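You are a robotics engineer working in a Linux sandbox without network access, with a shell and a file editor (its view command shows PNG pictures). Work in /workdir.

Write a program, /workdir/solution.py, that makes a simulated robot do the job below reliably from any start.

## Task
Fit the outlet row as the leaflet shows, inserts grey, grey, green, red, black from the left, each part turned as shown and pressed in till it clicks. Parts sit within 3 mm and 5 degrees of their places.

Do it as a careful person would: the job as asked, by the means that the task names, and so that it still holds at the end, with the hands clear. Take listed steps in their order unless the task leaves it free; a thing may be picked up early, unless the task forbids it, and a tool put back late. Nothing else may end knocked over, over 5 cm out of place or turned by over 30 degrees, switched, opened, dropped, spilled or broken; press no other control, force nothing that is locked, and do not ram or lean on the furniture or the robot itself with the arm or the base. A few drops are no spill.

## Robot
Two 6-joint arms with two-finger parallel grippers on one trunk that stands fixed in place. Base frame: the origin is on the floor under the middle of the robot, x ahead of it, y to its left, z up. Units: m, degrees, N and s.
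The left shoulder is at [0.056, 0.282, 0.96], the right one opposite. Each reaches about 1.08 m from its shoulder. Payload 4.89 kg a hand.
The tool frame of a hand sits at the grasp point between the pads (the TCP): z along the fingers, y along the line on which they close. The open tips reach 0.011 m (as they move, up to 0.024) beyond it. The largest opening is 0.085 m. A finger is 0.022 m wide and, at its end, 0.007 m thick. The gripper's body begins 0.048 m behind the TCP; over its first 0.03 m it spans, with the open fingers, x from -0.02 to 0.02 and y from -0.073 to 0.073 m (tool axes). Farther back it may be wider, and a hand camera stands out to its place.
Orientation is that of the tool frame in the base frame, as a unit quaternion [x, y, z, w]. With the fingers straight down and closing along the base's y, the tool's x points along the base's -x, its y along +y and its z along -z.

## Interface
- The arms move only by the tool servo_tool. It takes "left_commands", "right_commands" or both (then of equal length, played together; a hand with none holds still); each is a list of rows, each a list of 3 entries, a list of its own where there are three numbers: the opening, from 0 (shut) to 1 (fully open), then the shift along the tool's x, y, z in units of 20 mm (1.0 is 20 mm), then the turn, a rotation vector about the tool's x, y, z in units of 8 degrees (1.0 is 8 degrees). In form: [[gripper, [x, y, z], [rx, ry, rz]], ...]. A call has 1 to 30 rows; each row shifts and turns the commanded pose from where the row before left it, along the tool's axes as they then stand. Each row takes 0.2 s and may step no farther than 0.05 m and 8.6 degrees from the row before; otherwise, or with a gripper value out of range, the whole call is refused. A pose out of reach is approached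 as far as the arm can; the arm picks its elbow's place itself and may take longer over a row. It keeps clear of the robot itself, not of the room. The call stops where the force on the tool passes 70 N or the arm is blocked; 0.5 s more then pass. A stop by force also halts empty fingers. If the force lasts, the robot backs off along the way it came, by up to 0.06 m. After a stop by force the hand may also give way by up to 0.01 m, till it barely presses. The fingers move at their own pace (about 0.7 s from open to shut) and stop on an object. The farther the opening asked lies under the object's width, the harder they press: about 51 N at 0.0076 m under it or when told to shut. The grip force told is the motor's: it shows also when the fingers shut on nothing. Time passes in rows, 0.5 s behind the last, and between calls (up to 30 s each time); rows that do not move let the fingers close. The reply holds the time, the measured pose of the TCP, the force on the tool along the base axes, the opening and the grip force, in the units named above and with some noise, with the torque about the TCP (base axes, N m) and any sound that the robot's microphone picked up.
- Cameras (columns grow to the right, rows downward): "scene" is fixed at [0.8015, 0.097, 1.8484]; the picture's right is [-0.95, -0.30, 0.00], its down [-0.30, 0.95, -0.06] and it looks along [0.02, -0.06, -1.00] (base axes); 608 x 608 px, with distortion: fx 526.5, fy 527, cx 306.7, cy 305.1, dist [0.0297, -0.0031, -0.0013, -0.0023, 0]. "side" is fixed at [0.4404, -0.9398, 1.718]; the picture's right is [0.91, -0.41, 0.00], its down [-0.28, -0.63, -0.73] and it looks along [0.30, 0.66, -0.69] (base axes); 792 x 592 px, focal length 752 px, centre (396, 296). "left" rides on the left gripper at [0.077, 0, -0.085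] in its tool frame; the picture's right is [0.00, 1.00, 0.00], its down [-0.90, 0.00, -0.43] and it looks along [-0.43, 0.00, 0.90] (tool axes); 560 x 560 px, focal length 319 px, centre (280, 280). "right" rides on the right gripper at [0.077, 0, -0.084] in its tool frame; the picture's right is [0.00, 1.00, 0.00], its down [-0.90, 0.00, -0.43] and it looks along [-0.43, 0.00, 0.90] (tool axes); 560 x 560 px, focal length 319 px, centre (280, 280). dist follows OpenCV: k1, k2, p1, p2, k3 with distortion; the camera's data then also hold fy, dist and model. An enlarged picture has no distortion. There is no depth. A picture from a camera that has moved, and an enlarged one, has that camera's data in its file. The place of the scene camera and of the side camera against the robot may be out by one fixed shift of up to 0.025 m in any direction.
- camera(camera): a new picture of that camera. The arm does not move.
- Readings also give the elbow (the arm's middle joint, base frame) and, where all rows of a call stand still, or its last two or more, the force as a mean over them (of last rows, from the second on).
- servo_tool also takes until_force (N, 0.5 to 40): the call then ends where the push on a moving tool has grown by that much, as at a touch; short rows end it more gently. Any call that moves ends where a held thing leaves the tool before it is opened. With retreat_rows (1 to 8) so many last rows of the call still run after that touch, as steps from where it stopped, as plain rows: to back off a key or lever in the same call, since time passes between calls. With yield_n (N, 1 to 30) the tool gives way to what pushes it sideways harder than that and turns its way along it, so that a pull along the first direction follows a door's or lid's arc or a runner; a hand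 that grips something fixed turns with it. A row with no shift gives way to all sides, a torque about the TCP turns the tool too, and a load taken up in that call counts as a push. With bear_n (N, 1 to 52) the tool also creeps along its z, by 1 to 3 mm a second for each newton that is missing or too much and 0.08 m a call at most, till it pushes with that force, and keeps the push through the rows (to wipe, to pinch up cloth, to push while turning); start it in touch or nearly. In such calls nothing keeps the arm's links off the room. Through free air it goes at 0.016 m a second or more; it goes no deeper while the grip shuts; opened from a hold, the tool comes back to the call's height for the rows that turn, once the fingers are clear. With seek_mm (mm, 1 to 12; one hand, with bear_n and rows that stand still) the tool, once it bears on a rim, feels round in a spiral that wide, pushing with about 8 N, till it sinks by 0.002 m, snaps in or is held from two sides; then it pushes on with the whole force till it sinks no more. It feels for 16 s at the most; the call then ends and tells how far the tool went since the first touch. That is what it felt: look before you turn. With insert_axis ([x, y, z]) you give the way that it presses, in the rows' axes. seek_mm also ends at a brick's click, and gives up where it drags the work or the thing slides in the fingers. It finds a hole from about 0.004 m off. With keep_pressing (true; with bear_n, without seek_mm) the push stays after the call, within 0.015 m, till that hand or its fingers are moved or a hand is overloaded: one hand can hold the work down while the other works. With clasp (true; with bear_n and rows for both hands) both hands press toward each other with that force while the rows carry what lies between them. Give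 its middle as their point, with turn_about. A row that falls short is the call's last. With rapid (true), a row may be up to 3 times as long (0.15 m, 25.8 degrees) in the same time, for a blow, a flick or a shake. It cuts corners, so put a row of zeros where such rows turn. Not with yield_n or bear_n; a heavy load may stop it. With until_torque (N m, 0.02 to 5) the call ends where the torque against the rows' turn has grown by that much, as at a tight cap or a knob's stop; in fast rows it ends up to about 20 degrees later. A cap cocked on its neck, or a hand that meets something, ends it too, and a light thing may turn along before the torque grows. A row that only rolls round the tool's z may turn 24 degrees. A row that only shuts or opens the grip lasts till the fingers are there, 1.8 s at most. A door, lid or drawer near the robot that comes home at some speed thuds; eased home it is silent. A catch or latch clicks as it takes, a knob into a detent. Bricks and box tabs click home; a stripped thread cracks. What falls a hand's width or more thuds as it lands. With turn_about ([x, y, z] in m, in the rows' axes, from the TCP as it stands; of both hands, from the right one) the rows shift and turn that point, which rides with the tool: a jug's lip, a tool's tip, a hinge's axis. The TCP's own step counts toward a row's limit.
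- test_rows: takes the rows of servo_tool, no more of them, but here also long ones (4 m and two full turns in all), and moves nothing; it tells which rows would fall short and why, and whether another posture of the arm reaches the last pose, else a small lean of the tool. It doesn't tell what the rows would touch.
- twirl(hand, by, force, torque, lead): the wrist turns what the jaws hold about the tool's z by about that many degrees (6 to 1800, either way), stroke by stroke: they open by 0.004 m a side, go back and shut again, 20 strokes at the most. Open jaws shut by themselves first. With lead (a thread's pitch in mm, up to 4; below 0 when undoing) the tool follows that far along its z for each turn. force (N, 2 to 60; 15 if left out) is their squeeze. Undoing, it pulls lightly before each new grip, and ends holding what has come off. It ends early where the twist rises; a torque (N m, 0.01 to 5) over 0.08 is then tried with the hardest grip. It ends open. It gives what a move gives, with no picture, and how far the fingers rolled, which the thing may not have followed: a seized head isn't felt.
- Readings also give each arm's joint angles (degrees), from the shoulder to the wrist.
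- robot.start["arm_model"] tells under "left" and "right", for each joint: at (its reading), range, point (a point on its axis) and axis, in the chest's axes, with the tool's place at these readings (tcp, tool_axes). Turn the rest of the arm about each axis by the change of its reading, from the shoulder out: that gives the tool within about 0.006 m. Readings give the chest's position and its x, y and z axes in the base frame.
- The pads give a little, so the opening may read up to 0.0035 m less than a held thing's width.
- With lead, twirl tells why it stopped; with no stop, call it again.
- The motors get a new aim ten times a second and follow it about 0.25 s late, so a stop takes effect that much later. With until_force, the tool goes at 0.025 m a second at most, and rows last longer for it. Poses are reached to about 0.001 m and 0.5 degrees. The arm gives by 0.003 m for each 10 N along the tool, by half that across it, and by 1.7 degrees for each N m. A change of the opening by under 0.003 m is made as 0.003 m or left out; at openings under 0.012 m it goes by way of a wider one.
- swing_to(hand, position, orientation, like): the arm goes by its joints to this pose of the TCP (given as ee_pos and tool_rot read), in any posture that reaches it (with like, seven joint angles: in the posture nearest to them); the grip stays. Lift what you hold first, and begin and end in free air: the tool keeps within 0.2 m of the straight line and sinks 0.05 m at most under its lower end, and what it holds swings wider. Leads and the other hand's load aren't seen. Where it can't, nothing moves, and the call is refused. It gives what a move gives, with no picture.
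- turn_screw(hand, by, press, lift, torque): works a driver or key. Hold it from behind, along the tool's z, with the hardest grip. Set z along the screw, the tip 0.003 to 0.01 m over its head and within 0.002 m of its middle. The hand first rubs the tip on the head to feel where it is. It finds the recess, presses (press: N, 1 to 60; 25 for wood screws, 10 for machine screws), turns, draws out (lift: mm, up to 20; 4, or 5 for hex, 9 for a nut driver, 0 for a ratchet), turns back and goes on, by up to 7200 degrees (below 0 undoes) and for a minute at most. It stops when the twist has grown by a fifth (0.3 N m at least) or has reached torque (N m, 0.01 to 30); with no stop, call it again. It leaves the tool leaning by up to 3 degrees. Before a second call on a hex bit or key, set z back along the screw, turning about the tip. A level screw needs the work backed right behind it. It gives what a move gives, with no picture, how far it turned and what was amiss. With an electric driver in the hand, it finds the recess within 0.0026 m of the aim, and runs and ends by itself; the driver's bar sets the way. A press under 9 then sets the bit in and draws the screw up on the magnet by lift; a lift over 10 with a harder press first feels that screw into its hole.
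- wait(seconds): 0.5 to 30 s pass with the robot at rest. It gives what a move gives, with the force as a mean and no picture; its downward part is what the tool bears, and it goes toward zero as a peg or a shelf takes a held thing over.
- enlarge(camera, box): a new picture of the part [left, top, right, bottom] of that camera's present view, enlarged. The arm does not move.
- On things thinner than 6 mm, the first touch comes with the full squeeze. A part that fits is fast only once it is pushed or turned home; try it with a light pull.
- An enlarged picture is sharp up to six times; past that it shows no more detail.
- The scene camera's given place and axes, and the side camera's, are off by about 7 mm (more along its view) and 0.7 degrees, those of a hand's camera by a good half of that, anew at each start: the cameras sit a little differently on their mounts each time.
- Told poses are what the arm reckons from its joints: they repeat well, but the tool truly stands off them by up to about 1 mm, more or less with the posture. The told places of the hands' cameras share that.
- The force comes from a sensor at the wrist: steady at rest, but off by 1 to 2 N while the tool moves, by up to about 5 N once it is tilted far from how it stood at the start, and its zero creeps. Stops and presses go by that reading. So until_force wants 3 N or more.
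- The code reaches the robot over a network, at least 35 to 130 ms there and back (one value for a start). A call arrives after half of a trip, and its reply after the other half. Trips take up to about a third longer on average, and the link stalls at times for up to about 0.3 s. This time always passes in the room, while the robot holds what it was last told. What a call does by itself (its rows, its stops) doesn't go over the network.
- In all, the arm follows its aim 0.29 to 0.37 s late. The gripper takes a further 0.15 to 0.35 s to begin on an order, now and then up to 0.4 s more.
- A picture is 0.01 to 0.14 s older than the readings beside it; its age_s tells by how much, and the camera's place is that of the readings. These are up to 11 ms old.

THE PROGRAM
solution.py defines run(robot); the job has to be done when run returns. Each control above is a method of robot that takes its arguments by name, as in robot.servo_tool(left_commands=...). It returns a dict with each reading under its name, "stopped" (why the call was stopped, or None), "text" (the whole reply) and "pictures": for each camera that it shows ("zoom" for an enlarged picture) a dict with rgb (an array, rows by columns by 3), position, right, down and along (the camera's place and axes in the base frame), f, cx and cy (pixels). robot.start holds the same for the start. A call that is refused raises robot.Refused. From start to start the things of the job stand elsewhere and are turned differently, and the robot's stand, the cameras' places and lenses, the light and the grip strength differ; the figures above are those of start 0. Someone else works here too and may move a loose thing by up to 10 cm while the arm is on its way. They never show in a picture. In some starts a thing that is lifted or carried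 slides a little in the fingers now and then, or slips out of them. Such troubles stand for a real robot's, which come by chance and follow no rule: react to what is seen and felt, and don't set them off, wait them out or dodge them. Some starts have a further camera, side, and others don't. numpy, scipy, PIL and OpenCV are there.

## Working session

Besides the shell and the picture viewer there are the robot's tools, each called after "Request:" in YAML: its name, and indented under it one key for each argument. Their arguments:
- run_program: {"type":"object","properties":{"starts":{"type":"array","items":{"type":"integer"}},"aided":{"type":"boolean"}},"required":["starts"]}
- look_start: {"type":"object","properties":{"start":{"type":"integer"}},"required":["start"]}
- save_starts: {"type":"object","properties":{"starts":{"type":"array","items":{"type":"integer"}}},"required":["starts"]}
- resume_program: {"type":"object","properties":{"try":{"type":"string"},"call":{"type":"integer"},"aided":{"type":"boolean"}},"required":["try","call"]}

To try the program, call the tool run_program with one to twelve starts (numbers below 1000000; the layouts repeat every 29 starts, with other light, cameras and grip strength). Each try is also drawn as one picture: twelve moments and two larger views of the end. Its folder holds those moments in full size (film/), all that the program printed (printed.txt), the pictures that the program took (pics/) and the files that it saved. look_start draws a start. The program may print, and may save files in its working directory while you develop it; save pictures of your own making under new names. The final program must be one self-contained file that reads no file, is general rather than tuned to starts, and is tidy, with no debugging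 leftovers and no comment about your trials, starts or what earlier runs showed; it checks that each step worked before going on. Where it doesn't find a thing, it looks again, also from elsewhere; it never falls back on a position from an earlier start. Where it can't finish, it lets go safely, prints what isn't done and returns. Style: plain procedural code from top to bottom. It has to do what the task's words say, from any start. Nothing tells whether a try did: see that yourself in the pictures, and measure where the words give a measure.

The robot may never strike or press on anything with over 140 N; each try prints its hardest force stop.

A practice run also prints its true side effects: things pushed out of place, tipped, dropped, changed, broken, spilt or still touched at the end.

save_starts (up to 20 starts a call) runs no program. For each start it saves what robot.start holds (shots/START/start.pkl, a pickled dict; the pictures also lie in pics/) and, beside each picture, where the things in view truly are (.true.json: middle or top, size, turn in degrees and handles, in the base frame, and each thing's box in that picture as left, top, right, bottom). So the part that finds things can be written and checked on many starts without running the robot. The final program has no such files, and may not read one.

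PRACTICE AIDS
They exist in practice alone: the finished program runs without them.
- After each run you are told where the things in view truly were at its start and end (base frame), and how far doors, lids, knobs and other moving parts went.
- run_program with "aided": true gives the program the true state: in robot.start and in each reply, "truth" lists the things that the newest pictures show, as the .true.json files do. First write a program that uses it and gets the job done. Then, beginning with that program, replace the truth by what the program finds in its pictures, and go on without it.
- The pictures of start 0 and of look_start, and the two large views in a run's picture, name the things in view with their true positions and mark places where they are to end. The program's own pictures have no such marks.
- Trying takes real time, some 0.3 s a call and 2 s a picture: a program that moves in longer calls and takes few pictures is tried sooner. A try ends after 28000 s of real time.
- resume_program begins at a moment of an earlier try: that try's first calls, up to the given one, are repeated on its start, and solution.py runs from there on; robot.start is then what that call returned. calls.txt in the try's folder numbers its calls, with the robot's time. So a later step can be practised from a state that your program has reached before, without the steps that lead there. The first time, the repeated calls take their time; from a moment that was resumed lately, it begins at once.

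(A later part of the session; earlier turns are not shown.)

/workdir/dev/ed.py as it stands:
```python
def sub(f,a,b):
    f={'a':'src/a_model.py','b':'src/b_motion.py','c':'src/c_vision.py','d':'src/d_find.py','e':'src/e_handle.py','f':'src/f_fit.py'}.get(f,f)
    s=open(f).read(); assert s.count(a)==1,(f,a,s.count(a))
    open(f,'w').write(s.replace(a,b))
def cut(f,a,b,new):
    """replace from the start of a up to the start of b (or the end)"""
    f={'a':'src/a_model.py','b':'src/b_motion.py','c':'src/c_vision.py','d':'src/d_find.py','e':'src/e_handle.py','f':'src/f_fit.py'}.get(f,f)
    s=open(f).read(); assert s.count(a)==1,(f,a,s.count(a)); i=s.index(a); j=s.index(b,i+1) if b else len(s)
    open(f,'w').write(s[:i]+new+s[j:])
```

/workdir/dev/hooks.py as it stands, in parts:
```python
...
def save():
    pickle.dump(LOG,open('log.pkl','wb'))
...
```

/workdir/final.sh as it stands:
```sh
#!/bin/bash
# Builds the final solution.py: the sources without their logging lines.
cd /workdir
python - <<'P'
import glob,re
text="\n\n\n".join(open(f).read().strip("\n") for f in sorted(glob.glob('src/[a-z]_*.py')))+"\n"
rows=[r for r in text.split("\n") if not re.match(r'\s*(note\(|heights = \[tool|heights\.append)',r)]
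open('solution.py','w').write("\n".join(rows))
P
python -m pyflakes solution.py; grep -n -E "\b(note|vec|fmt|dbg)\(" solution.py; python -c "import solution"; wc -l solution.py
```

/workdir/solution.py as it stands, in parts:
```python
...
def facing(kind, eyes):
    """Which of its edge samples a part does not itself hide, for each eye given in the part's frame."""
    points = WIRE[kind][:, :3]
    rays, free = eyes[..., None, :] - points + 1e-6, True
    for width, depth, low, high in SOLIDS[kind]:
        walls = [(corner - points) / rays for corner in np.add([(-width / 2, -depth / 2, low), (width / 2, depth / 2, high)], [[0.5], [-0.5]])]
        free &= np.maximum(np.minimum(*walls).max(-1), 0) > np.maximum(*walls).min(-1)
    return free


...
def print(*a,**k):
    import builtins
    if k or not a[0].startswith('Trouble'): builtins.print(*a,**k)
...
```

```bash
cd /workdir; for s in 169 170 171 172 173 174 175 176 177 178 179 180; do echo "== $s"; grep -E "TROUBLE|SLID|NO CLICK|roll |relay" runs/047_start$s/dbg.txt | cut -c1-150; done; grep -n -B12 -A12 -i -E "70 N|force on|blocked|overload" runs/047_start178/dbg.txt | cut -c1-330
```

```text
== 169
  held [0.55 0.73 -0.05] 0.63 SLID [0.6 0.1 -0.2 -0.7 0.0 -0.0] 0.97
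  held [-0.62 0.33 0.25] 0.58 SLID [-1.4 0.4 0.3 0.0 1.1 0.3] 0.73
  held [0.29 -0.30 0.46] 0.62 SLID [-0.4 -1.2 0.8 -0.3 -0.0 0.4] 0.78
  relay right 0 [-135.0 -120.0 0.0]
== 170
  held [-0.04 0.26 -0.19] 0.6 SLID [-0.1 -0.8 -0.0 -0.8 -0.0 -0.2] 1.0
  press right [-4.1 -4.2 -4.3 -4.4 -4.5 -4.5] NO CLICK
TROUBLE 339 77 the jack did not click
  relay right 0 [-135.0 -120.0 0.0]
  held [-0.11 0.05 0.01] 0.66 SLID [-0.1 0.1 -0.4 -0.5 0.0 0.0] 0.86
== 171
TROUBLE 120 43 the box is not where it was
  held [0.04 0.16 0.31] 0.82 SLID [0.0 -0.4 -0.1 -0.4 -0.0 0.3] 1.0
  held [-0.39 -0.53 -0.18] 0.51 SLID [-0.6 0.7 0.7 2.0 -0.0 0.1] 0.79
  relay right 0 [-135.0 -120.0 0.0]
  held [0.29 -0.20 -0.13] 0.7 SLID [0.2 1.3 -1.4 0.6 0.0 0.1] 0.91
== 172
  held [0.16 0.34 0.21] 0.81 SLID [0.1 -0.2 0.1 -0.5 -0.0 0.2] 0.98
TROUBLE 114 43 the box slipped out of the fingers
  held [-0.00 0.08 0.09] 0.61 SLID [-0.0 -0.6 -0.1 -0.6 -0.0 0.1] 0.98
TROUBLE 341 84 the insert is not where it was
  relay right 0 [-135.0 -120.0 0.0]
TROUBLE 465 111 the cover slipped out of the fingers
  relay right 0 [-135.0 -120.0 0.0]
  held [0.35 -0.45 0.02] 0.64 SLID [0.4 -0.3 -0.1 -0.6 0.0 0.0] 0.88
TROUBLE 557 131 the cover slipped out of the fingers
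  relay right 20 [75.0 -120.0 0.0]
TROUBLE 646 151 the cover slipped out of the fingers
== 173
TROUBLE 90 41 the box is not where it was
  relay right 15 [135.0 -120.0 0.0]
  relay right 0 [-135.0 -120.0 0.0]
== 174
  held [-0.87 0.13 -0.25] 0.69 SLID [-0.8 -0.4 -0.4 -0.6 -0.0 -0.2] 0.92
  held [-0.89 0.40 0.07] 0.53 SLID [-0.9 -0.1 -0.4 -0.5 0.0 0.1] 1.0
  relay right 0 [-135.0 -120.0 0.0]
== 175
TROUBLE 185 53 the insert slipped out of the fingers
  roll left 60 -> 15 [747.8 233.2 797.9] yaw 99.4 tilt [-4.1 23.8] -> [699.8 305.8 784.6] yaw -90.1 tilt [0.0 19.6]
  held [-2.18 -0.91 1.33] 0.16 SLID [-0.6 -0.5 -5.8 -0.6 0.0 0.0] 0.74
  press right [-4.3 -4.5 -4.5 -4.6 -4.7 -4.7] NO CLICK
TROUBLE 415 100 the jack did not click
  relay right 0 [-135.0 -120.0 0.0]
== 176
  held [-0.69 -0.13 -0.26] 0.59 SLID [-1.2 -0.9 0.7 -0.3 0.0 -0.3] 0.83
  relay right 0 [-135.0 -120.0 0.0]
  relay right 20 [75.0 -120.0 0.0]
== 177
TROUBLE 202 54 the insert slipped out of the fingers
  relay right 0 [-135.0 -120.0 0.0]
  held [-0.59 -0.25 0.17] 0.47 SLID [0.3 1.0 -2.6 -1.2 0.0 -0.0] 0.86
  held [-0.26 -0.46 -0.06] 0.5 SLID [-0.2 -0.6 -0.2 -0.8 0.0 -0.1] 0.77
== 178
  held [-0.05 -0.03 0.32] 0.82 SLID [-0.0 -0.3 -0.2 -0.4 -0.0 0.3] 0.98
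  held [-1.42 0.77 -0.09] 0.17 SLID [-0.2 -0.4 -3.6 -0.0 -2.0 0.1] 0.65
TROUBLE 346 77 the fingers did not close on the jack
  relay right 0 [-135.0 -120.0 0.0]
  held [-0.73 -0.81 -0.02] 0.68 SLID [-0.7 0.5 -1.8 0.7 0.0 0.1] 0.94
  held [0.47 0.12 -0.33] 0.74 SLID [0.5 1.0 -1.1 0.6 0.0 -0.3] 0.91
== 179
TROUBLE 96 42 the box slipped out of the fingers
  held [-0.82 2.35 -0.27] 0.47 SLID [0.4 0.9 -3.0 1.7 0.0 -0.0] 0.98
  relay right 0 [-135.0 -120.0 0.0]
TROUBLE 526 111 the cover slipped out of the fingers
TROUBLE 611 130 the cover slipped out of the fingers
== 180
  held [-0.45 -0.23 -0.38] 0.77 SLID [-0.5 -0.9 -0.0 -0.5 0.0 -0.3] 1.0
  relay right 0 [-135.0 -120.0 0.0]
  held [0.36 -0.08 0.54] 0.24 SLID [0.4 -0.3 0.3 -4.2 0.0 0.3] 0.94
  held [-0.17 -0.16 -0.20] 0.7 SLID [-0.1 0.4 -0.4 -0.2 -0.0 -0.1] 0.91
158-  goal [0.17 0.13 0.14] 0.91
159-  left over 5.4 of 6.2 [-0.4 0.1 -5.4 0.2 0.0 -0.2]
160-   388 699s r [819.7 -151.6 829.6] F [-3.6 -1.2 2.5] w 16.8 32 ('bear_n', 40) ('seek_mm', 3) ('insert_axis', [4.00119235532178e-06, 0.0028288429952125736, 0.9999959988076448]) the right tool went since the first touch: [0.0001, -0.0001, -0.0078] stopped in row 3 (right hand): it sank and bears again, or is held from two side
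161-  left over -2.5 [-0.2 0.4 -2.5]
162-SNAP 390 ('frame', None, 0.0)
163-  direct left 15 [935.6 39.7 770.4] yaw 1.2 tilt [-14.8 -0.3]
164-  inspect left frame None [943.0 3.9 739.3] yaw -88.7 [0.99 0.99] []
165-  gripped 14.8 19.8 [0.6 -0.1 1.6]
166-  held [-0.61 0.37 -0.24] 0.73 free [-1.5 -0.9 1.0 -0.5 -0.0 -0.2] 0.81
167-  goal [0.03 -0.25 0.01] 0.53
168-  left over 0.7 of 13.0 [-0.1 0.4 -0.7 -0.2 -0.2 -0.2]
169-  touch left 0 0 0
170:   414 745s l [820.9 -35.0 832.5] F [-0.9 0.5 4.2] w 0.0 43 ('bear_n', 38) stops so far: 1, the hardest at 70 N stopped in row 4 (left hand): the force on the tool passed its limit at 70 N (the readings are from after the stop); the commanded pose is now the measured one
171:   415 747s l [820.7 -35.0 857.9] e [-0.2 0.0 -1.7] [-0.0 -0.0 0.0] F [-1.1 0.5 0.9] w 0.0 42 stops so far: 1, the hardest at 70 N
172-  press left [-0.1 -0.4 -0.4 -1.4] click
173-SNAP 415 ('cover', 'grey', -142.0)
174-  relay right 0 [-135.0 -120.0 0.0]
175:   416 751s l [519.2 429.6 1000.1] e [-0.8 -0.4 0.1] [-0.1 0.0 -0.1] F [-1.0 0.5 1.1] w 0.0 42 stops so far: 1, the hardest at 70 N
176:   417 755s r [841.6 -286.3 828.3] e [-0.0 0.3 -0.3] [0.1 -0.1 -0.3] F [0.2 -0.6 0.0] w 63.2 0 stops so far: 1, the hardest at 70 N
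177-  inspect right cover grey [841.7 -286.9 740.0] yaw -11.3 [1.   0.88 1.  ] [2.38]
178:   419 757s r [841.9 -287.2 816.6] e [0.2 -0.3 0.1] [0.1 -0.2 0.2] F [0.2 -0.3 -0.3] w 63.2 0 stops so far: 1, the hardest at 70 N
179:   420 761s r [841.7 -287.3 767.4] F [0.2 -0.1 -0.2] w 63.2 0 ('until_force', 6) stops so far: 1, the hardest at 70 N
180:   421 763s r [841.7 -287.2 767.6] e [0.0 0.1 0.2] [-0.2 0.4 0.0] F [-0.2 0.0 -0.2] w 54.7 20 stops so far: 1, the hardest at 70 N
181-  gripped 54.7 19.9 [-0.0 -0.3 0.3]
182:   422 765s r [841.7 -287.4 862.1] e [-0.0 -0.2 -0.1] [-0.1 -0.4 0.0] F [0.1 0.0 -0.7] w 54.7 23 stops so far: 1, the hardest at 70 N
183:   423 769s r [699.5 135.7 798.8] e [-0.5 0.4 1.0] [0.3 0.3 -0.1] F [0.2 -0.1 -0.5] w 54.7 22 stops so far: 1, the hardest at 70 N
184:   424 772s r [699.7 135.4 767.8] F [-0.3 -0.1 1.3] w 54.7 22 ('until_force', 5) stops so far: 1, the hardest at 70 N TOUCH
185-  set down [-0.4 0.2 0.0]
186:   425 774s r [699.7 135.4 767.9] e [0.0 -0.0 0.1] [-0.0 0.0 0.0] F [0.1 -0.3 0.1] w 60.0 0 stops so far: 1, the hardest at 70 N
187:   426 776s r [699.5 135.4 828.2] e [-0.2 0.0 0.3] [-0.0 0.0 0.0] F [0.4 -0.4 -0.9] w 60.0 0 stops so far: 1, the hardest at 70 N
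188-  direct left 0 [700.0 135.6 767.5] yaw -0.2
189:   427 780s r [521.4 -429.4 1001.0] e [1.4 0.6 1.0] [-0.1 0.2 -0.1] F [0.7 0.2 -0.8] w 60.0 0 stops so far: 1, the hardest at 70 N
190:   428 785s l [699.9 135.3 828.4] e [-0.1 -0.3 -0.3] [-0.1 0.0 0.1] F [-0.6 0.4 1.5] w 63.2 0 stops so far: 1, the hardest at 70 N
191-  inspect left cover grey [699.7 136.3 740.0] yaw -90.0 [1.   0.88 1.  ] [2.42]
192:   430 786s l [699.4 136.2 816.3] e [-0.3 -0.1 -0.2] [-0.1 -0.0 -0.1] F [-0.5 0.3 1.7] w 63.2 0 stops so far: 1, the hardest at 70 N
193:   431 790s l [699.2 136.3 766.8] F [-1.0 0.3 1.9] w 63.2 0 ('until_force', 6) stops so far: 1, the hardest at 70 N
194:   432 792s l [699.2 136.3 766.9] e [0.0 0.0 0.1] [-0.1 0.0 0.0] F [-1.2 0.2 2.3] w 54.7 20 stops so far: 1, the hardest at 70 N
195-  gripped 54.7 20.3 [-0.5 0.0 -0.4]
196:   433 794s l [699.3 136.3 861.8] e [0.1 -0.0 0.3] [0.0 0.1 -0.0] F [-0.5 0.4 1.0] w 54.7 20 stops so far: 1, the hardest at 70 N
197:   434 796s l [819.7 142.5 855.6] e [-0.1 -0.4 0.1] [0.3 -0.1 -0.1] F [-1.0 0.0 1.3] w 54.7 20 stops so far: 1, the hardest at 70 N
198-  held [-0.73 -0.81 -0.02] 0.68 SLID [-0.7 0.5 -1.8 0.7 0.0 0.1] 0.94
199-  goal [0.45 -0.69 0.00] 0.7
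200:   437 797s l [818.9 142.0 840.7] e [0.5 0.3 -0.1] [-0.3 -0.1 -0.1] F [-0.5 0.5 1.5] w 54.7 20 stops so far: 1, the hardest at 70 N
201:   438 798s l [818.9 141.9 840.6] e [0.3 0.1 -0.2] [0.1 0.2 -0.1] F [-0.5 0.6 1.4] w 54.7 20 stops so far: 1, the hardest at 70 N
202:   439 800s l [818.9 141.9 840.7] e [0.3 0.1 -0.1] [0.1 0.2 -0.1] F [-0.5 0.8 1.3] w 54.7 20 stops so far: 1, the hardest at 70 N
203:   440 801s l [818.3 141.4 841.7] e [-0.3 -0.4 0.9] [-0.1 -0.4 0.5] F [-0.5 0.6 0.9] w 54.7 20 stops so far: 1, the hardest at 70 N
204:   441 802s l [818.0 141.6 835.8] F [-1.0 0.6 2.3] w 54.7 21 ('until_force', 5) stops so far: 1, the hardest at 70 N TOUCH
205-  left over 9.4 of 10.4 [0.5 -0.1 -9.4 0.1 -0.4 -0.5]
206:   442 804s l [819.8 143.1 855.1] e [0.0 0.2 -0.4] [-0.1 0.2 -0.1] F [-0.8 0.5 1.3] w 54.7 20 stops so far: 1, the hardest at 70 N
207-  held [0.42 0.22 -0.11] 0.94 free [0.4 0.2 0.1 -0.2 -0.0 -0.1] 0.94
208-  goal [0.55 -0.21 0.00] 0.74
209:   445 805s l [818.7 142.2 841.2] e [0.0 0.2 0.3] [0.3 -0.2 -0.2] F [-0.9 0.2 1.2] w 54.7 20 stops so far: 1, the hardest at 70 N
210:   446 808s l [818.8 141.8 832.2] F [-1.0 0.1 1.8] w 54.7 20 ('until_force', 5) stops so far: 1, the hardest at 70 N TOUCH
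211-  left over 5.7 of 10.4 [-0.0 -0.2 -5.7 -0.3 -0.2 0.2]
212:   447 809s l [818.8 141.8 832.1] e [0.0 0.0 -0.1] [0.0 0.0 -0.0] F [-0.5 0.2 1.3] w 60.0 0 stops so far: 1, the hardest at 70 N
213:   448 811s l [818.6 142.0 861.9] e [-0.2 0.2 -0.2] [0.0 0.0 -0.0] F [-0.5 0.2 0.7] w 60.0 0 stops so far: 1, the hardest at 70 N
214-  touch left 0 0 0
215:   449 812s l [819.3 142.6 861.7] e [-0.2 0.3 -0.2] [-0.1 0.2 0.4] F [-0.5 0.1 1.0] w 41.1 0 stops so far: 1, the hardest at 70 N
216:   450 813s l [820.1 141.6 845.6] e [0.6 -0.7 0.6] [0.2 -0.2 -0.1] F [-0.3 0.6 1.4] w 41.1 0 stops so far: 1, the hardest at 70 N
217:   451 814s l [819.5 142.6 844.5] e [-0.0 0.3 -0.5] [-0.1 0.2 -0.1] F [-0.8 0.5 1.4] w 41.1 0 stops so far: 1, the hardest at 70 N
218:   452 816s l [819.5 142.7 835.3] F [-0.7 0.8 2.4] w 41.1 0 ('until_force', 4) stops so far: 1, the hardest at 70 N TOUCH
219:   453 818s l [819.6 142.9 834.9] F [-3.2 0.2 18.1] w 41.7 3 ('bear_n', 18) stops so far: 1, the hardest at 70 N
220:   454 820s l [819.5 142.3 833.0] F [-7.1 1.8 27.0] w 43.5 5 ('bear_n', 28) stops so far: 1, the hardest at 70 N
221:   455 821s l [819.2 142.7 846.0] e [-0.3 0.4 -13.6] [0.1 -0.2 0.0] F [-1.1 -0.1 1.3] w 32.5 0 stops so far: 1, the hardest at 70 N stopped in row 3 (left hand): the held thing left the tool; the commanded pose is now the measured one
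222:   456 822s l [819.0 142.9 858.9] e [-0.2 0.2 -0.7] [0.0 0.1 0.0] F [-0.9 0.6 1.4] w 41.1 0 stops so far: 1, the hardest at 70 N
223-  press left [0.3 -0.1 -2.0] click
224-SNAP 456 ('cover', 'grey', -71.0)
225-  direct right 10 [658.2 -289.3 767.2] yaw -1.0 tilt [-9.9 0.2]
226:   457 826s l [520.3 429.6 1000.5] e [0.3 -0.4 0.5] [0.0 0.0 0.0] F [-0.5 0.3 1.2] w 41.1 0 stops so far: 1, the hardest at 70 N
227:   458 829s r [658.5 -289.2 828.4] e [0.3 0.1 -0.0] [-0.0 0.1 0.1] F [0.1 -0.6 -0.9] w 63.2 0 stops so far: 1, the hardest at 70 N
228-  inspect right cover grey [661.7 -289.6 740.2] yaw -91.0 [1.   0.96 1.  ] [2.58]
229:   460 830s r [657.7 -289.5 816.2] e [-0.4 0.0 -0.2] [-0.0 0.1 -0.2] F [0.1 -0.4 -0.8] w 63.2 0 stops so far: 1, the hardest at 70 N
230:   461 834s r [658.5 -289.6 767.8] F [0.2 0.0 -0.1] w 63.2 0 ('until_force', 6) stops so far: 1, the hardest at 70 N
231:   462 836s r [658.5 -289.6 768.1] e [-0.0 -0.0 0.3] [-0.0 0.0 0.0] F [0.2 -0.2 0.0] w 55.3 24 stops so far: 1, the hardest at 70 N
232-  gripped 55.3 23.6 [0.4 -0.1 0.9]
233:   463 838s r [657.4 -289.4 862.8] e [-1.1 0.2 0.3] [-0.0 -0.2 0.0] F [0.3 -0.4 -1.3] w 55.3 24 stops so far: 1, the hardest at 70 N
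234:   464 841s r [815.9 71.1 856.4] e [-0.9 -0.1 0.6] [0.1 -0.3 0.1] F [0.3 -0.5 -0.7] w 55.3 24 stops so far: 1, the hardest at 70 N
235-  held [0.55 0.74 0.09] 0.88 free [0.6 1.3 -0.6 0.4 0.0 0.3] 0.92
236-  goal [-0.70 -0.18 -0.00] 0.55
237:   467 842s r [816.4 72.4 840.6] e [0.2 -0.1 -0.2] [-0.2 0.1 0.2] F [0.0 -0.4 -0.2] w 55.3 24 stops so far: 1, the hardest at 70 N
238:   468 844s r [816.4 72.3 837.2] F [0.1 -1.2 0.4] w 55.3 24 ('until_force', 5) stops so far: 1, the hardest at 70 N TOUCH
239-  left over 10.8 of 10.4 [-2.1 -0.2 -10.6 0.2 0.1 -0.2]
240:   469 846s r [816.9 71.5 856.1] e [0.1 0.3 0.3] [0.2 0.4 0.1] F [0.2 0.0 -0.8] w 55.3 24 stops so far: 1, the hardest at 70 N
241-  held [-0.25 -0.39 -0.01] 0.88 free [-0.2 0.2 -0.6 0.4 0.0 0.3] 0.96
242-  goal [-0.75 -0.42 0.00] 0.65
243:   472 847s r [816.3 72.0 840.1] e [-0.0 -0.3 -0.7] [0.0 -0.3 -0.3] F [0.0 -0.3 -0.3] w 55.3 24 stops so far: 1, the hardest at 70 N
244:   473 849s r [816.6 72.1 837.2] F [-0.5 -0.5 0.2] w 55.3 24 ('until_force', 5) stops so far: 1, the hardest at 70 N TOUCH
245-  left over 10.8 of 10.4 [-2.1 -0.2 -10.6 0.0 -0.3 0.3]
246:   474 854s r [816.4 70.2 831.2] F [0.7 -0.1 0.6] w 55.3 24 ('bear_n', 10) ('seek_mm', 3) ('insert_axis', [0.17925633816336242, -0.0007199049725436242, 0.9838021381177685]) the right tool went since the first touch: [-0.0001, -0.0018, -0.0059] stops so far: 1, the hardest at 70 N stopped in row 3 (right hand): it sank and be
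247-  left over 4.8 [0.1 -2.1 4.8]
248:   475 856s r [816.4 70.2 831.2] e [-0.0 0.0 -0.0] [0.0 0.1 0.0] F [0.4 -0.3 -0.7] w 60.0 0 stops so far: 1, the hardest at 70 N
249:   476 857s r [816.6 70.3 860.6] e [0.2 0.1 -0.6] [0.0 -0.0 0.0] F [0.0 -0.4 -1.5] w 60.0 0 stops so far: 1, the hardest at 70 N
250-  touch left 0 0 0
251:   477 862s r [519.9 -430.2 999.8] e [-0.1 -0.2 -0.2] [-0.2 0.0 0.1] F [0.4 0.4 -0.7] w 60.0 0 stops so far: 1, the hardest at 70 N
252:   478 866s l [820.1 71.7 855.0] e [0.1 -0.3 -0.7] [0.0 -0.0 0.1] F [-0.2 0.6 1.3] w 41.1 0 stops so far: 1, the hardest at 70 N
253:   479 867s l [819.3 72.2 845.5] e [-0.7 0.2 -0.2] [0.0 -0.0 0.1] F [-0.5 0.4 1.1] w 41.1 0 stops so far: 1, the hardest at 70 N
254:   480 869s l [819.4 72.1 835.3] F [-0.4 0.5 2.4] w 41.1 0 ('until_force', 4) stops so far: 1, the hardest at 70 N TOUCH
255:   481 871s l [819.8 72.2 833.9] F [-2.9 1.7 15.9] w 41.7 2 ('bear_n', 18) stops so far: 1, the hardest at 70 N
256:   482 872s l [819.6 72.4 852.0] e [-0.2 0.2 -7.6] [0.0 0.1 0.0] F [-0.1 0.3 0.6] w 41.1 0 stops so far: 1, the hardest at 70 N
257:   483 873s l [819.9 72.3 859.3] e [0.3 -0.1 -0.3] [0.0 0.0 0.0] F [-0.6 0.2 0.7] w 41.1 0 stops so far: 1, the hardest at 70 N
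258-  press left [-0.4 -1.8] click
259-SNAP 483 ('cover', 'green', 0.0)
260-  direct right 0 [748.1 -316.5 767.5] yaw 0.6
261:   484 877s l [519.5 430.0 998.8] e [-0.5 0.0 -1.2] [0.0 0.0 0.0] F [-0.2 0.4 0.9] w 41.1 0 stops so far: 1, the hardest at 70 N
262:   485 880s r [748.2 -316.4 828.6] e [0.1 0.1 -0.1] [-0.1 0.1 -0.2] F [0.8 0.0 -0.4] w 63.2 0 stops so far: 1, the hardest at 70 N
263-  inspect right cover green [748.6 -316.6 740.2] yaw -89.3 [1.   0.92 1.  ] [2.]
264:   487 882s r [748.0 -316.4 816.3] e [-0.6 0.2 -0.4] [0.2 -0.2 0.5] F [0.4 -0.3 -0.3] w 63.2 0 stops so far: 1, the hardest at 70 N
265:   488 886s r [748.8 -316.2 767.4] F [0.2 0.0 0.0] w 63.2 0 ('until_force', 6) stops so far: 1, the hardest at 70 N
266:   489 888s r [748.8 -316.1 767.6] e [0.0 0.1 0.2] [-0.0 0.0 -0.0] F [0.3 0.1 0.2] w 54.7 24 stops so far: 1, the hardest at 70 N
267-  gripped 54.7 24.2 [0.2 0.5 0.1]
268:   490 890s r [748.6 -316.3 861.5] e [-0.2 -0.2 -0.5] [-0.0 0.0 -0.0] F [-0.1 0.3 -1.3] w 54.7 24 stops so far: 1, the hardest at 70 N
269:   491 892s r [821.8 0.0 855.7] e [1.5 -0.2 -0.4] [-0.1 0.1 0.1] F [0.1 -0.3 -0.6] w 54.7 24 stops so far: 1, the hardest at 70 N
270-  held [-0.27 -0.04 -0.07] 0.83 free [-0.3 -0.1 -0.1 -0.5 -0.0 -0.0] 0.76
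271-  goal [-0.82 0.06 -0.00] 0.57
272:   494 894s r [820.4 0.6 840.7] e [-0.4 -0.2 0.4] [-0.1 0.1 -0.0] F [-0.1 -0.1 -0.6] w 54.7 24 stops so far: 1, the hardest at 70 N
273:   495 896s r [820.8 0.8 836.7] F [0.1 -0.6 0.7] w 54.7 24 ('until_force', 5) stops so far: 1, the hardest at 70 N TOUCH
274-  left over 10.8 of 10.4 [-0.0 0.0 -10.8 0.1 0.1 0.0]
275:   496 897s r [819.7 0.2 856.4] e [-0.6 -0.0 0.3] [-0.1 0.1 0.1] F [0.5 -0.1 -1.0] w 54.7 24 stops so far: 1, the hardest at 70 N
276-  held [0.31 0.23 0.01] 0.63 free [0.3 0.4 -0.5 -0.4 0.0 0.1] 0.76
277-  goal [0.11 0.22 -0.00] 0.61
278:   499 898s r [821.3 0.3 840.2] e [0.6 0.2 -0.1] [0.2 -0.3 -0.5] F [0.0 -0.2 -0.8] w 54.7 24 stops so far: 1, the hardest at 70 N
279:   500 900s r [820.9 -0.0 840.0] e [0.0 -0.2 -0.3] [-0.1 0.1 -0.0] F [0.0 0.2 -0.8] w 54.7 24 stops so far: 1, the hardest at 70 N
280:   501 902s r [820.7 -0.3 829.5] F [0.6 -0.1 0.3] w 54.7 24 ('until_force', 5) stops so far: 1, the hardest at 70 N TOUCH
281-  left over 3.6 of 10.4 [0.0 -0.4 -3.6 0.1 0.1 0.0]
282:   502 904s r [820.7 -0.3 829.5] e [-0.0 0.0 0.0] [-0.0 0.0 -0.0] F [0.2 0.0 -0.4] w 60.0 0 stops so far: 1, the hardest at 70 N
283:   503 905s r [820.7 -0.0 859.2] e [0.0 0.3 -0.3] [-0.0 0.0 -0.0] F [-0.7 0.3 -1.2] w 60.0 0 stops so far: 1, the hardest at 70 N
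284-  touch right 0 0 0
285:   504 907s r [820.7 0.1 859.2] e [0.2 -0.0 0.0] [-0.1 0.1 0.1] F [-0.6 0.2 -1.2] w 41.1 0 stops so far: 1, the hardest at 70 N
286:   505 908s r [820.4 0.3 846.6] e [-0.1 0.2 0.9] [0.2 -0.2 0.1] F [-0.2 0.1 -0.9] w 41.1 0 stops so far: 1, the hardest at 70 N
287:   506 910s r [820.1 0.5 835.8] F [0.0 -0.4 0.5] w 41.1 0 ('until_force', 4) stops so far: 1, the hardest at 70 N TOUCH
288:   507 912s r [820.6 0.8 834.5] F [-3.2 -1.8 16.8] w 41.7 3 ('bear_n', 18) stops so far: 1, the hardest at 70 N
289:   508 913s r [820.3 0.8 849.2] e [-0.3 0.0 -10.4] [0.2 0.1 0.0] F [-0.2 -0.1 -1.2] w 41.1 0 stops so far: 1, the hardest at 70 N
290:   509 914s r [820.7 0.1 860.2] e [0.4 -0.7 0.6] [-0.0 0.0 0.0] F [0.1 0.1 -1.3] w 41.1 0 stops so far: 1, the hardest at 70 N
291-  press right [0.1 -1.2] click
292-SNAP 509 ('cover', 'red', 71.0)
293-  direct right 0 [947.4 -377.5 767.5] yaw -29.3
294:   510 918s r [948.1 -377.4 827.8] e [0.7 0.1 -0.9] [-0.1 0.1 -0.1] F [-0.2 -0.1 -0.4] w 63.2 0 stops so far: 1, the hardest at 70 N
295-  inspect right cover red [947.4 -377.9 740.1] yaw -119.3 [1.   0.92 1.  ] [2.]
296:   512 920s r [946.9 -377.9 816.4] e [-0.5 -0.0 -0.2] [-0.1 0.1 -0.1] F [0.2 -0.1 -0.4] w 63.2 0 stops so far: 1, the hardest at 70 N
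297:   513 924s r [947.4 -378.0 766.9] F [0.2 0.0 -0.1] w 63.2 0 ('until_force', 6) stops so far: 1, the hardest at 70 N
298:   514 926s r [947.4 -378.0 767.1] e [-0.0 -0.0 0.2] [0.0 -0.0 -0.0] F [0.0 0.0 -0.3] w 55.3 24 stops so far: 1, the hardest at 70 N
299-  gripped 55.3 24.3 [-0.0 -0.1 -0.3]
300:   515 927s r [947.3 -377.4 862.1] e [-0.1 0.6 0.5] [-0.1 -0.1 0.0] F [0.2 -0.1 -1.0] w 55.3 24 stops so far: 1, the hardest at 70 N
301:   516 930s r [818.5 -71.3 856.6] e [-1.8 -0.5 0.5] [0.2 -0.1 0.3] F [0.0 -0.5 -0.8] w 55.3 24 stops so far: 1, the hardest at 70 N
302-  held [0.47 0.12 -0.33] 0.74 SLID [0.5 1.0 -1.1 0.6 0.0 -0.3] 0.91
303-  goal [-0.90 0.06 -0.00] 0.56
304:   519 932s r [818.9 -70.1 840.7] e [-0.6 -0.7 -0.2] [0.2 0.0 -0.0] F [-0.2 -0.2 -0.8] w 55.3 25 stops so far: 1, the hardest at 70 N
305:   520 933s r [819.9 -69.6 840.7] e [0.6 0.0 -0.1] [-0.5 0.1 -0.0] F [-0.2 0.0 -0.9] w 55.3 24 stops so far: 1, the hardest at 70 N
306:   521 934s r [819.3 -68.8 840.5] e [-0.3 0.7 -0.3] [0.2 0.0 -0.0] F [0.4 -0.6 -1.0] w 55.3 24 stops so far: 1, the hardest at 70 N
307:   522 935s r [820.0 -69.5 841.7] e [0.6 -0.3 0.9] [0.2 -0.1 -0.0] F [0.6 0.1 -1.7] w 55.3 24 stops so far: 1, the hardest at 70 N
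308:   523 936s r [819.8 -69.6 840.5] e [0.2 -0.2 -0.6] [-0.2 -0.3 -0.0] F [0.2 0.0 -1.0] w 55.3 24 stops so far: 1, the hardest at 70 N
309:   524 938s r [819.4 -69.7 836.4] F [0.4 0.0 -0.6] w 55.3 24 ('until_force', 5) stops so far: 1, the hardest at 70 N TOUCH
310-  left over 9.9 of 10.4 [0.2 -0.3 -9.9 0.1 -0.3 0.0]
311:   525 939s r [820.0 -70.6 856.3] e [-0.3 0.2 0.2] [-0.1 0.2 0.3] F [0.0 -0.2 -1.4] w 55.3 24 stops so far: 1, the hardest at 70 N
312-  held [-0.51 -0.15 -0.10] 0.91 free [-0.5 -0.2 0.1 -0.0 0.0 -0.1] 0.95
313-  goal [0.14 -0.03 -0.00] 0.65
314:   528 941s r [819.6 -70.7 840.9] e [0.1 0.2 0.1] [-0.2 -0.1 -0.1] F [-0.2 0.0 -0.3] w 55.3 24 stops so far: 1, the hardest at 70 N
315:   529 943s r [819.7 -70.8 829.6] F [0.3 -0.3 0.6] w 55.3 23 ('until_force', 5) stops so far: 1, the hardest at 70 N TOUCH
316-  left over 3.2 of 10.4 [-0.1 0.1 -3.2 0.1 -0.1 0.1]
317:   530 945s r [819.7 -70.8 829.6] e [-0.0 -0.0 0.0] [-0.0 -0.0 0.0] F [0.2 0.1 -0.1] w 60.0 0 stops so far: 1, the hardest at 70 N
318:   531 946s r [819.5 -70.8 859.4] e [-0.2 0.0 -0.2] [-0.0 -0.0 0.0] F [0.4 0.0 -1.0] w 60.0 0 stops so far: 1, the hardest at 70 N
319-  touch right 0 0 0
320:   532 948s r [820.3 -70.4 859.6] e [0.1 0.5 0.2] [0.1 0.0 -0.3] F [-0.1 0.0 -0.9] w 41.1 0 stops so far: 1, the hardest at 70 N
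321:   533 949s r [820.3 -71.7 845.5] e [0.1 -0.8 -0.1] [-0.2 0.3 0.3] F [0.0 -0.1 -0.9] w 41.1 0 stops so far: 1, the hardest at 70 N
322:   534 952s r [820.6 -71.8 835.8] F [-0.3 -0.3 1.0] w 41.1 0 ('until_force', 4) stops so far: 1, the hardest at 70 N TOUCH
323:   535 953s r [820.8 -71.4 835.3] F [-3.4 -1.2 17.5] w 41.7 3 ('bear_n', 18) stops so far: 1, the hardest at 70 N
324:   536 955s r [819.9 -71.7 834.5] F [-6.7 -2.9 28.7] w 40.8 10 ('bear_n', 28) stops so far: 1, the hardest at 70 N
325:   537 956s r [820.4 -71.1 840.9] e [0.5 0.6 -18.7] [-0.0 0.5 -0.0] F [0.7 -0.2 -1.3] w 42.0 0 stops so far: 1, the hardest at 70 N stopped in row 2 (right hand): the held thing left the tool; the commanded pose is now the measured one
326:   538 957s r [820.5 -71.4 859.5] e [0.1 -0.3 -0.1] [0.0 0.0 0.0] F [0.6 0.0 -1.2] w 42.0 0 stops so far: 1, the hardest at 70 N
327-  press right [0.2 -0.3 -1.1] click
328-SNAP 538 ('cover', 'black', 142.0)
329-  direct right 0 [814.9 -408.2 767.4] yaw 70.2
330:   539 961s r [814.8 -408.1 828.2] e [-0.2 0.1 -0.4] [0.1 -0.2 -0.0] F [0.6 0.0 -0.6] w 62.7 0 stops so far: 1, the hardest at 70 N
331-  inspect right cover black [814.8 -408.5 740.1] yaw -19.7 [1.   0.75 1.  ] [2.]
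332:   541 962s r [814.7 -408.2 816.9] e [-0.1 0.3 0.3] [-0.2 0.0 -0.0] F [0.5 -0.4 -0.4] w 62.7 0 stops so far: 1, the hardest at 70 N
333:   542 966s r [814.9 -408.4 767.8] F [-0.1 -0.1 -0.4] w 62.7 0 ('until_force', 6) stops so far: 1, the hardest at 70 N
334:   543 968s r [814.9 -408.4 767.9] e [-0.0 0.0 0.1] [0.0 -0.0 -0.0] F [-0.1 -0.2 -0.4] w 54.7 20 stops so far: 1, the hardest at 70 N
335-  gripped 54.7 19.7 [0.1 0.1 0.5]
336:   544 970s r [815.0 -409.0 862.1] e [0.1 -0.6 -0.3] [0.0 -0.0 -0.0] F [-0.1 0.2 -0.8] w 54.7 20 stops so far: 1, the hardest at 70 N
337:   545 973s r [819.5 -141.8 856.1] e [-0.7 -0.0 -0.0] [0.2 0.2 0.3] F [0.0 -0.2 -0.6] w 54.7 20 stops so far: 1, the hardest at 70 N
338-  held [-0.03 0.64 0.04] 0.81 free [0.0 1.1 -0.7 0.7 0.0 0.0] 0.86
339-  goal [-1.47 0.23 -0.00] 0.47
340:   548 974s r [820.3 -140.2 840.9] e [0.4 0.1 0.2] [-0.2 -0.1 -0.3] F [-0.3 -0.3 -0.2] w 54.7 20 stops so far: 1, the hardest at 70 N
341:   549 976s r [820.2 -140.2 840.8] e [0.2 0.1 0.1] [-0.2 -0.1 -0.3] F [-0.4 -0.4 -0.4] w 54.7 20 stops so far: 1, the hardest at 70 N
342:   550 977s r [820.1 -140.2 837.0] F [-0.1 -0.4 0.6] w 54.7 20 ('until_force', 5) stops so far: 1, the hardest at 70 N TOUCH
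343-  left over 10.7 of 10.4 [-0.2 0.1 -10.7 -0.0 0.0 0.1]
344:   551 979s r [820.0 -141.9 856.2] e [-0.2 -0.1 0.1] [-0.0 -0.1 0.4] F [0.0 -0.3 -1.2] w 54.7 20 stops so far: 1, the hardest at 70 N
345-  held [0.05 -0.13 -0.07] 0.83 free [0.1 0.3 -0.6 0.4 0.0 -0.0] 0.88
346-  goal [-0.25 0.19 -0.00] 0.59
347:   554 980s r [820.3 -141.7 840.4] e [0.3 -0.2 -0.4] [0.0 -0.1 -0.2] F [0.5 -0.3 -0.3] w 54.7 20 stops so far: 1, the hardest at 70 N
348:   555 983s r [820.1 -141.8 829.2] F [0.8 -0.1 0.1] w 54.7 20 ('until_force', 5) stops so far: 1, the hardest at 70 N TOUCH
349-  left over 2.8 of 10.4 [-0.1 -0.3 -2.8 -0.0 -0.1 0.2]
350:   556 984s r [820.1 -141.8 829.2] e [-0.0 0.0 -0.0] [0.0 0.0 0.0] F [0.4 0.0 -0.5] w 60.0 0 stops so far: 1, the hardest at 70 N
351:   557 986s r [820.0 -141.5 859.0] e [-0.1 0.3 -0.2] [0.0 0.0 0.0] F [0.2 0.0 -1.3] w 60.0 0 stops so far: 1, the hardest at 70 N
352-  touch right 0 0 0
353:   558 988s r [820.0 -141.6 859.0] e [-0.4 -0.1 0.0] [-0.0 -0.1 -0.2] F [0.3 0.2 -1.3] w 41.1 0 stops so far: 1, the hardest at 70 N
354:   559 989s r [820.0 -141.8 845.9] e [-0.4 -0.3 0.2] [0.1 0.6 0.4] F [0.5 0.2 -0.9] w 41.1 0 stops so far: 1, the hardest at 70 N
355:   560 991s r [820.6 -141.5 835.9] F [-0.1 -0.4 0.1] w 41.1 0 ('until_force', 4) stops so far: 1, the hardest at 70 N TOUCH
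356:   561 993s r [820.6 -141.4 834.4] F [-4.8 -1.9 17.6] w 42.0 4 ('bear_n', 18) stops so far: 1, the hardest at 70 N
357:   562 994s r [820.4 -141.4 849.7] e [-0.2 -0.0 -9.9] [0.0 0.0 0.0] F [-0.1 0.4 -1.2] w 41.1 0 stops so far: 1, the hardest at 70 N
358:   563 995s r [820.0 -141.4 860.0] e [-0.4 0.0 0.4] [0.0 0.0 0.0] F [0.5 -0.1 -1.5] w 41.1 0 stops so far: 1, the hardest at 70 N
359-  press right [0.2 -1.3] click
360:   564 997s l [519.9 429.6 1000.4] e [-0.1 -0.4 0.4] [0.0 0.0 0.0] F [-1.0 0.3 1.2] w 85.2 0 stops so far: 1, the hardest at 70 N
361:   565 999s r [820.2 -141.6 1000.1] e [0.3 -0.2 0.1] [0.0 0.0 0.0] F [0.2 -0.4 -1.1] w 41.1 0 stops so far: 1, the hardest at 70 N
362:   566 1002s r [519.2 -429.1 999.6] e [-0.8 0.9 -0.4] [0.1 0.1 -0.2] F [0.4 0.0 -0.8] w 84.8 0 stops so far: 1, the hardest at 70 N
363-END 18 fitted
```

View /workdir/runs/047_start178/film.png

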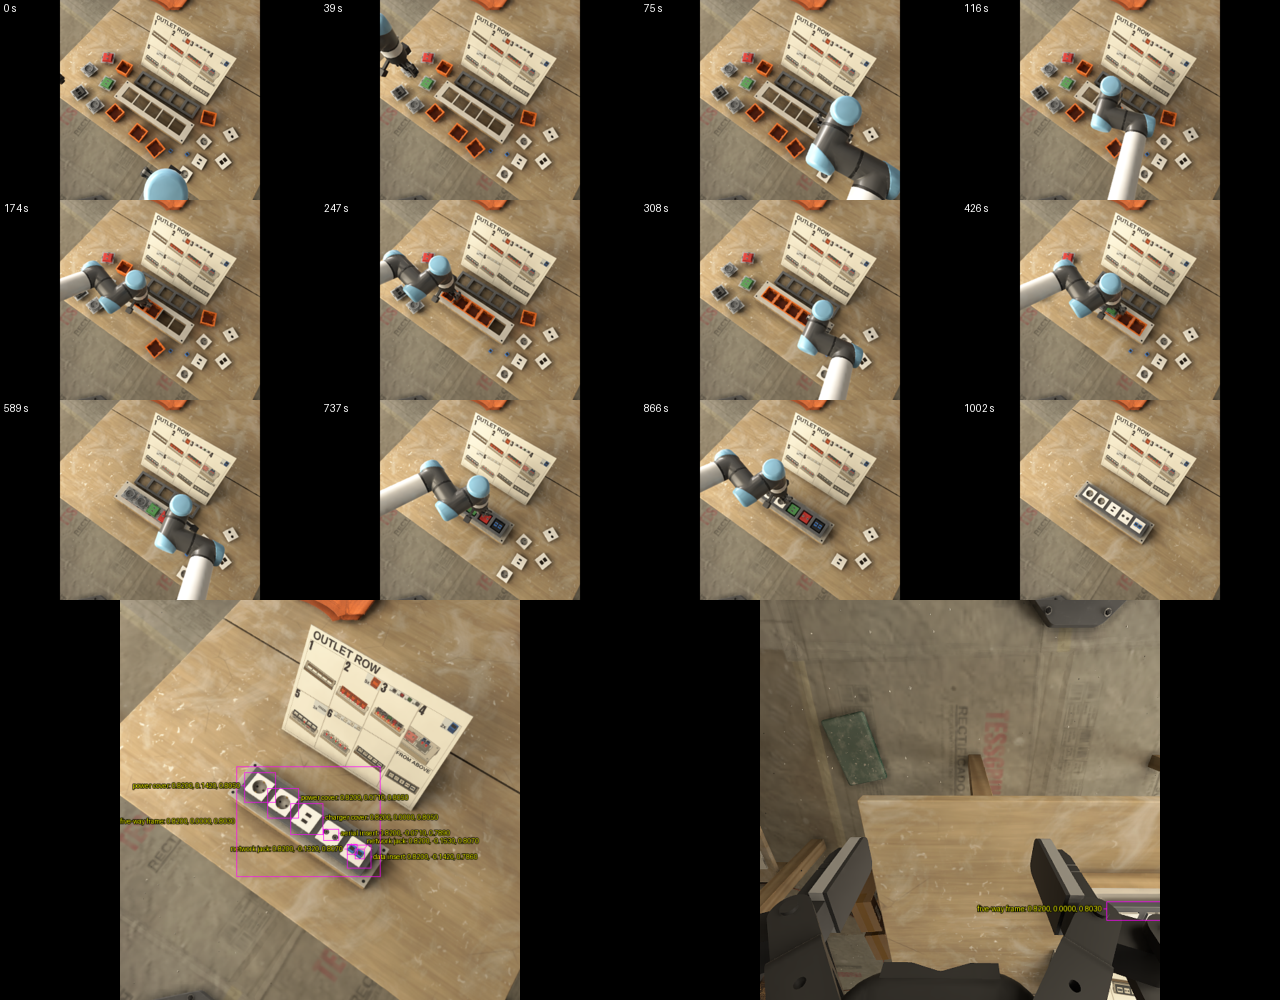

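```bash
cd /workdir; ls runs/047_start169/pics | head -60 | tr '\n' ' '; cat dev/pics.py; grep -n -E "inspect .* box|direct|SNAP" runs/047_start169/dbg.txt | head -30 | cut -c1-140
```

```text
000_left.json 000_left.png 000_right.json 000_right.png 000_scene.json 000_scene.png 000_side.json 000_side.png 005_left.json 005_left.png 007_zoom.json 007_zoom.png 010_zoom.json 010_zoom.png 012_zoom.json 012_zoom.png 015_zoom.json 015_zoom.png 021_left.json 021_left.png 023_left.json 023_left.png 025_zoom.json 025_zoom.png 026_zoom.json 026_zoom.png 027_zoom.json 027_zoom.png 028_zoom.json 028_zoom.png 029_zoom.json 029_zoom.png 030_zoom.json 030_zoom.png 031_zoom.json 031_zoom.png 034_left.json 034_left.png 035_zoom.json 035_zoom.png 036_zoom.json 036_zoom.png 037_zoom.json 037_zoom.png 040_left.json 040_left.png 044_right.json 044_right.png 047_zoom.json 047_zoom.png 049_zoom.json 049_zoom.png 052_zoom.json 052_zoom.png 054_zoom.json 054_zoom.png 061_right.json 061_right.png 063_right.json 063_right.png import sys,pickle,numpy as np
from PIL import Image,ImageDraw
# pics.py cols W run:idx,idx ...
cols,W=int(sys.argv[1]),int(sys.argv[2]);items=[]
for a in sys.argv[3:]:
    r,ii=a.split(':');L=pickle.load(open(f'/workdir/runs/{r}/log.pkl','rb'))
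    items+=[(r,int(i),L[int(i)]['pic']['rgb']) for i in ii.split(',')]
im=Image.new('RGB',(W*cols,W*((len(items)+cols-1)//cols)))
for k,(r,i,p) in enumerate(items):
    a=Image.fromarray(p).resize((W,W),Image.LANCZOS); ImageDraw.Draw(a).text((3,3),f"{r} {i}",fill=(255,255,0)); im.paste(a,((k%cols)*W,(k//cols)*W))
im.save('/tmp/m.png')
2:  inspect left box None [705.4 89.6 739.6] yaw -95.7 [0.98 1.  ] []
3:  inspect left box None [664.8 -14.5 739.6] yaw 5.9 [1. 1.] []
4:  inspect left box None [696.3 -112.4 739.6] yaw 8.0 [0.98 1.  ] []
5:  inspect left box None [863.5 247.6 739.6] yaw -109.7 [0.98 0.96] []
13:  inspect right box None [918.5 -255.2 739.5] yaw 7.3 [0.65 0.35] []
18:  inspect right box None [917.8 -255.8 739.6] yaw 7.1 [0.95 1.  ] []
23:SNAP 66 ('box', None, 0.0)
31:  direct left 0 [705.4 89.6 789.7] yaw -5.7
32:  inspect left box None [706.4 89.2 739.6] yaw -95.8 [0.98 0.97] []
39:SNAP 103 ('box', None, -71.0)
40:  direct left 0 [664.8 -14.5 789.7] yaw 5.9
41:  inspect left box None [665.2 -14.6 739.6] yaw -84.0 [1. 1.] []
48:SNAP 124 ('box', None, 71.0)
49:  direct right 0 [696.3 -112.4 789.7] yaw 8.0
50:  inspect right box None [695.5 -113.9 739.9] yaw -82.1 [1. 1.] []
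57:SNAP 145 ('box', None, -142.0)
58:  direct left 0 [863.5 247.6 789.7] yaw 70.3
59:  inspect left box None [864.2 247.5 739.6] yaw -19.8 [1. 1.] []
66:SNAP 168 ('box', None, 142.0)
67:  direct right 0 [917.8 -255.8 789.7] yaw 7.1
68:  inspect right box None [918.4 -256.3 739.7] yaw -82.9 [1. 1.] []
78:SNAP 195 ('insert', 'grey', -142.0)
79:  direct left 0 [717.8 303.3 774.9] yaw 1.0
94:SNAP 226 ('insert', 'grey', -71.0)
95:  direct left 0 [817.6 373.7 774.8] yaw -5.0
115:SNAP 264 ('insert', 'green', 0.0)
116:  direct left 0 [696.7 205.3 774.9] yaw 12.6
146:SNAP 316 ('insert', 'red', 71.0)
147:  direct left 10 [916.7 362.0 774.4] yaw 8.9 tilt [-9.8 -1.5]
157:SNAP 338 ('insert', 'black', 142.0)
```

```bash
cd /workdir; python - <<'P'
from PIL import Image
fs=['runs/047_start169/pics/%s.png'%n for n in ('025_zoom','026_zoom','029_zoom','021_left')]
im=Image.new('RGB',(1120,1120))
for k,f in enumerate(fs): im.paste(Image.open(f).convert('RGB').resize((560,560)),((k%2)*560,(k//2)*560))
im.save('/tmp/m.png')
P
```

```text
(no output)
```

View /tmp/m.png

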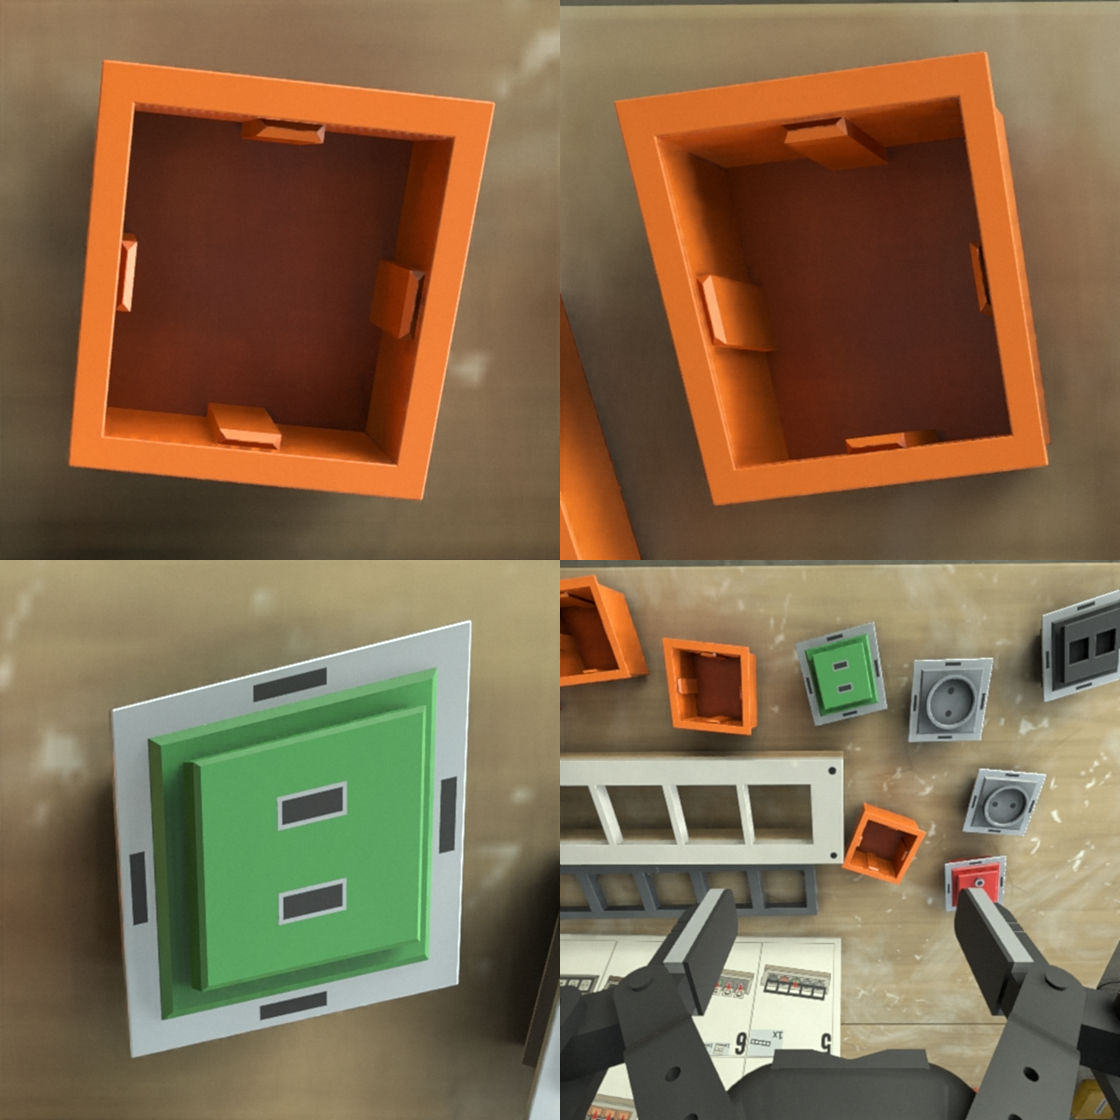

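```bash
cd /workdir; cp -r src /tmp/src_047; python - <<'P'
exec(open('dev/ed.py').read())
sub('a','''        walls = [(corner - points) / rays for corner in np.add([(-width / 2, -depth / 2, low), (width / 2, depth / 2, high)], [[0.5], [-0.5]])]
''','''        corners = np.add([(-width / 2, -depth / 2, low), (width / 2, depth / 2, high)], [[0.5], [-0.5]])
        walls = [(corner - points) / rays for corner in corners]
''')
P
./final.sh; awk 'length>140{print FILENAME": "FNR": "length}' solution.py; grep -n -i -E "start [0-9]|trial|debug|truth|open\(|pickle|earlier|TODO" solution.py; python - <<'P'
import ast,builtins
src=open('/workdir/solution.py').read(); t=ast.parse(src)
defs={n.name for n in t.body if isinstance(n,(ast.FunctionDef,ast.ClassDef))}
for n in t.body:
    if isinstance(n,ast.Assign):
        for x in n.targets:
            for m in ast.walk(x):
                if isinstance(m,ast.Name): defs.add(m.id)
loads=[n.id for n in ast.walk(t) if isinstance(n,ast.Name) and isinstance(n.ctx,ast.Load)]
print('unused top:',[d for d in defs if d not in loads])
for f in t.body:
    if isinstance(f,ast.FunctionDef):
        st={n.id for n in ast.walk(f) if isinstance(n,ast.Name) and isinstance(n.ctx,ast.Store)}|{a.arg for n in ast.walk(f) if isinstance(n,ast.arguments) for a in n.args+n.kwonlyargs+[x for x in (n.vararg,n.kwarg) if x]}
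        ld={n.id for n in ast.walk(f) if isinstance(n,ast.Name) and isinstance(n.ctx,ast.Load)}
        inner={n.name for n in ast.walk(f) if isinstance(n,(ast.FunctionDef,ast.ExceptHandler)) and n.name}
        un=st-ld-{'_'}
        und=ld-st-defs-set(dir(builtins))-inner-{'itertools','re','Counter','cv2','np','inv','norm','least_squares','Rotation'}
        if un or und: print(f.name,'unused',un,'undefined',und)
P
```

```text
1648 solution.py
solution.py: 1371: 141
solution.py: 1376: 145
unused top: ['run']
python3.13: No module named pyflakes
```

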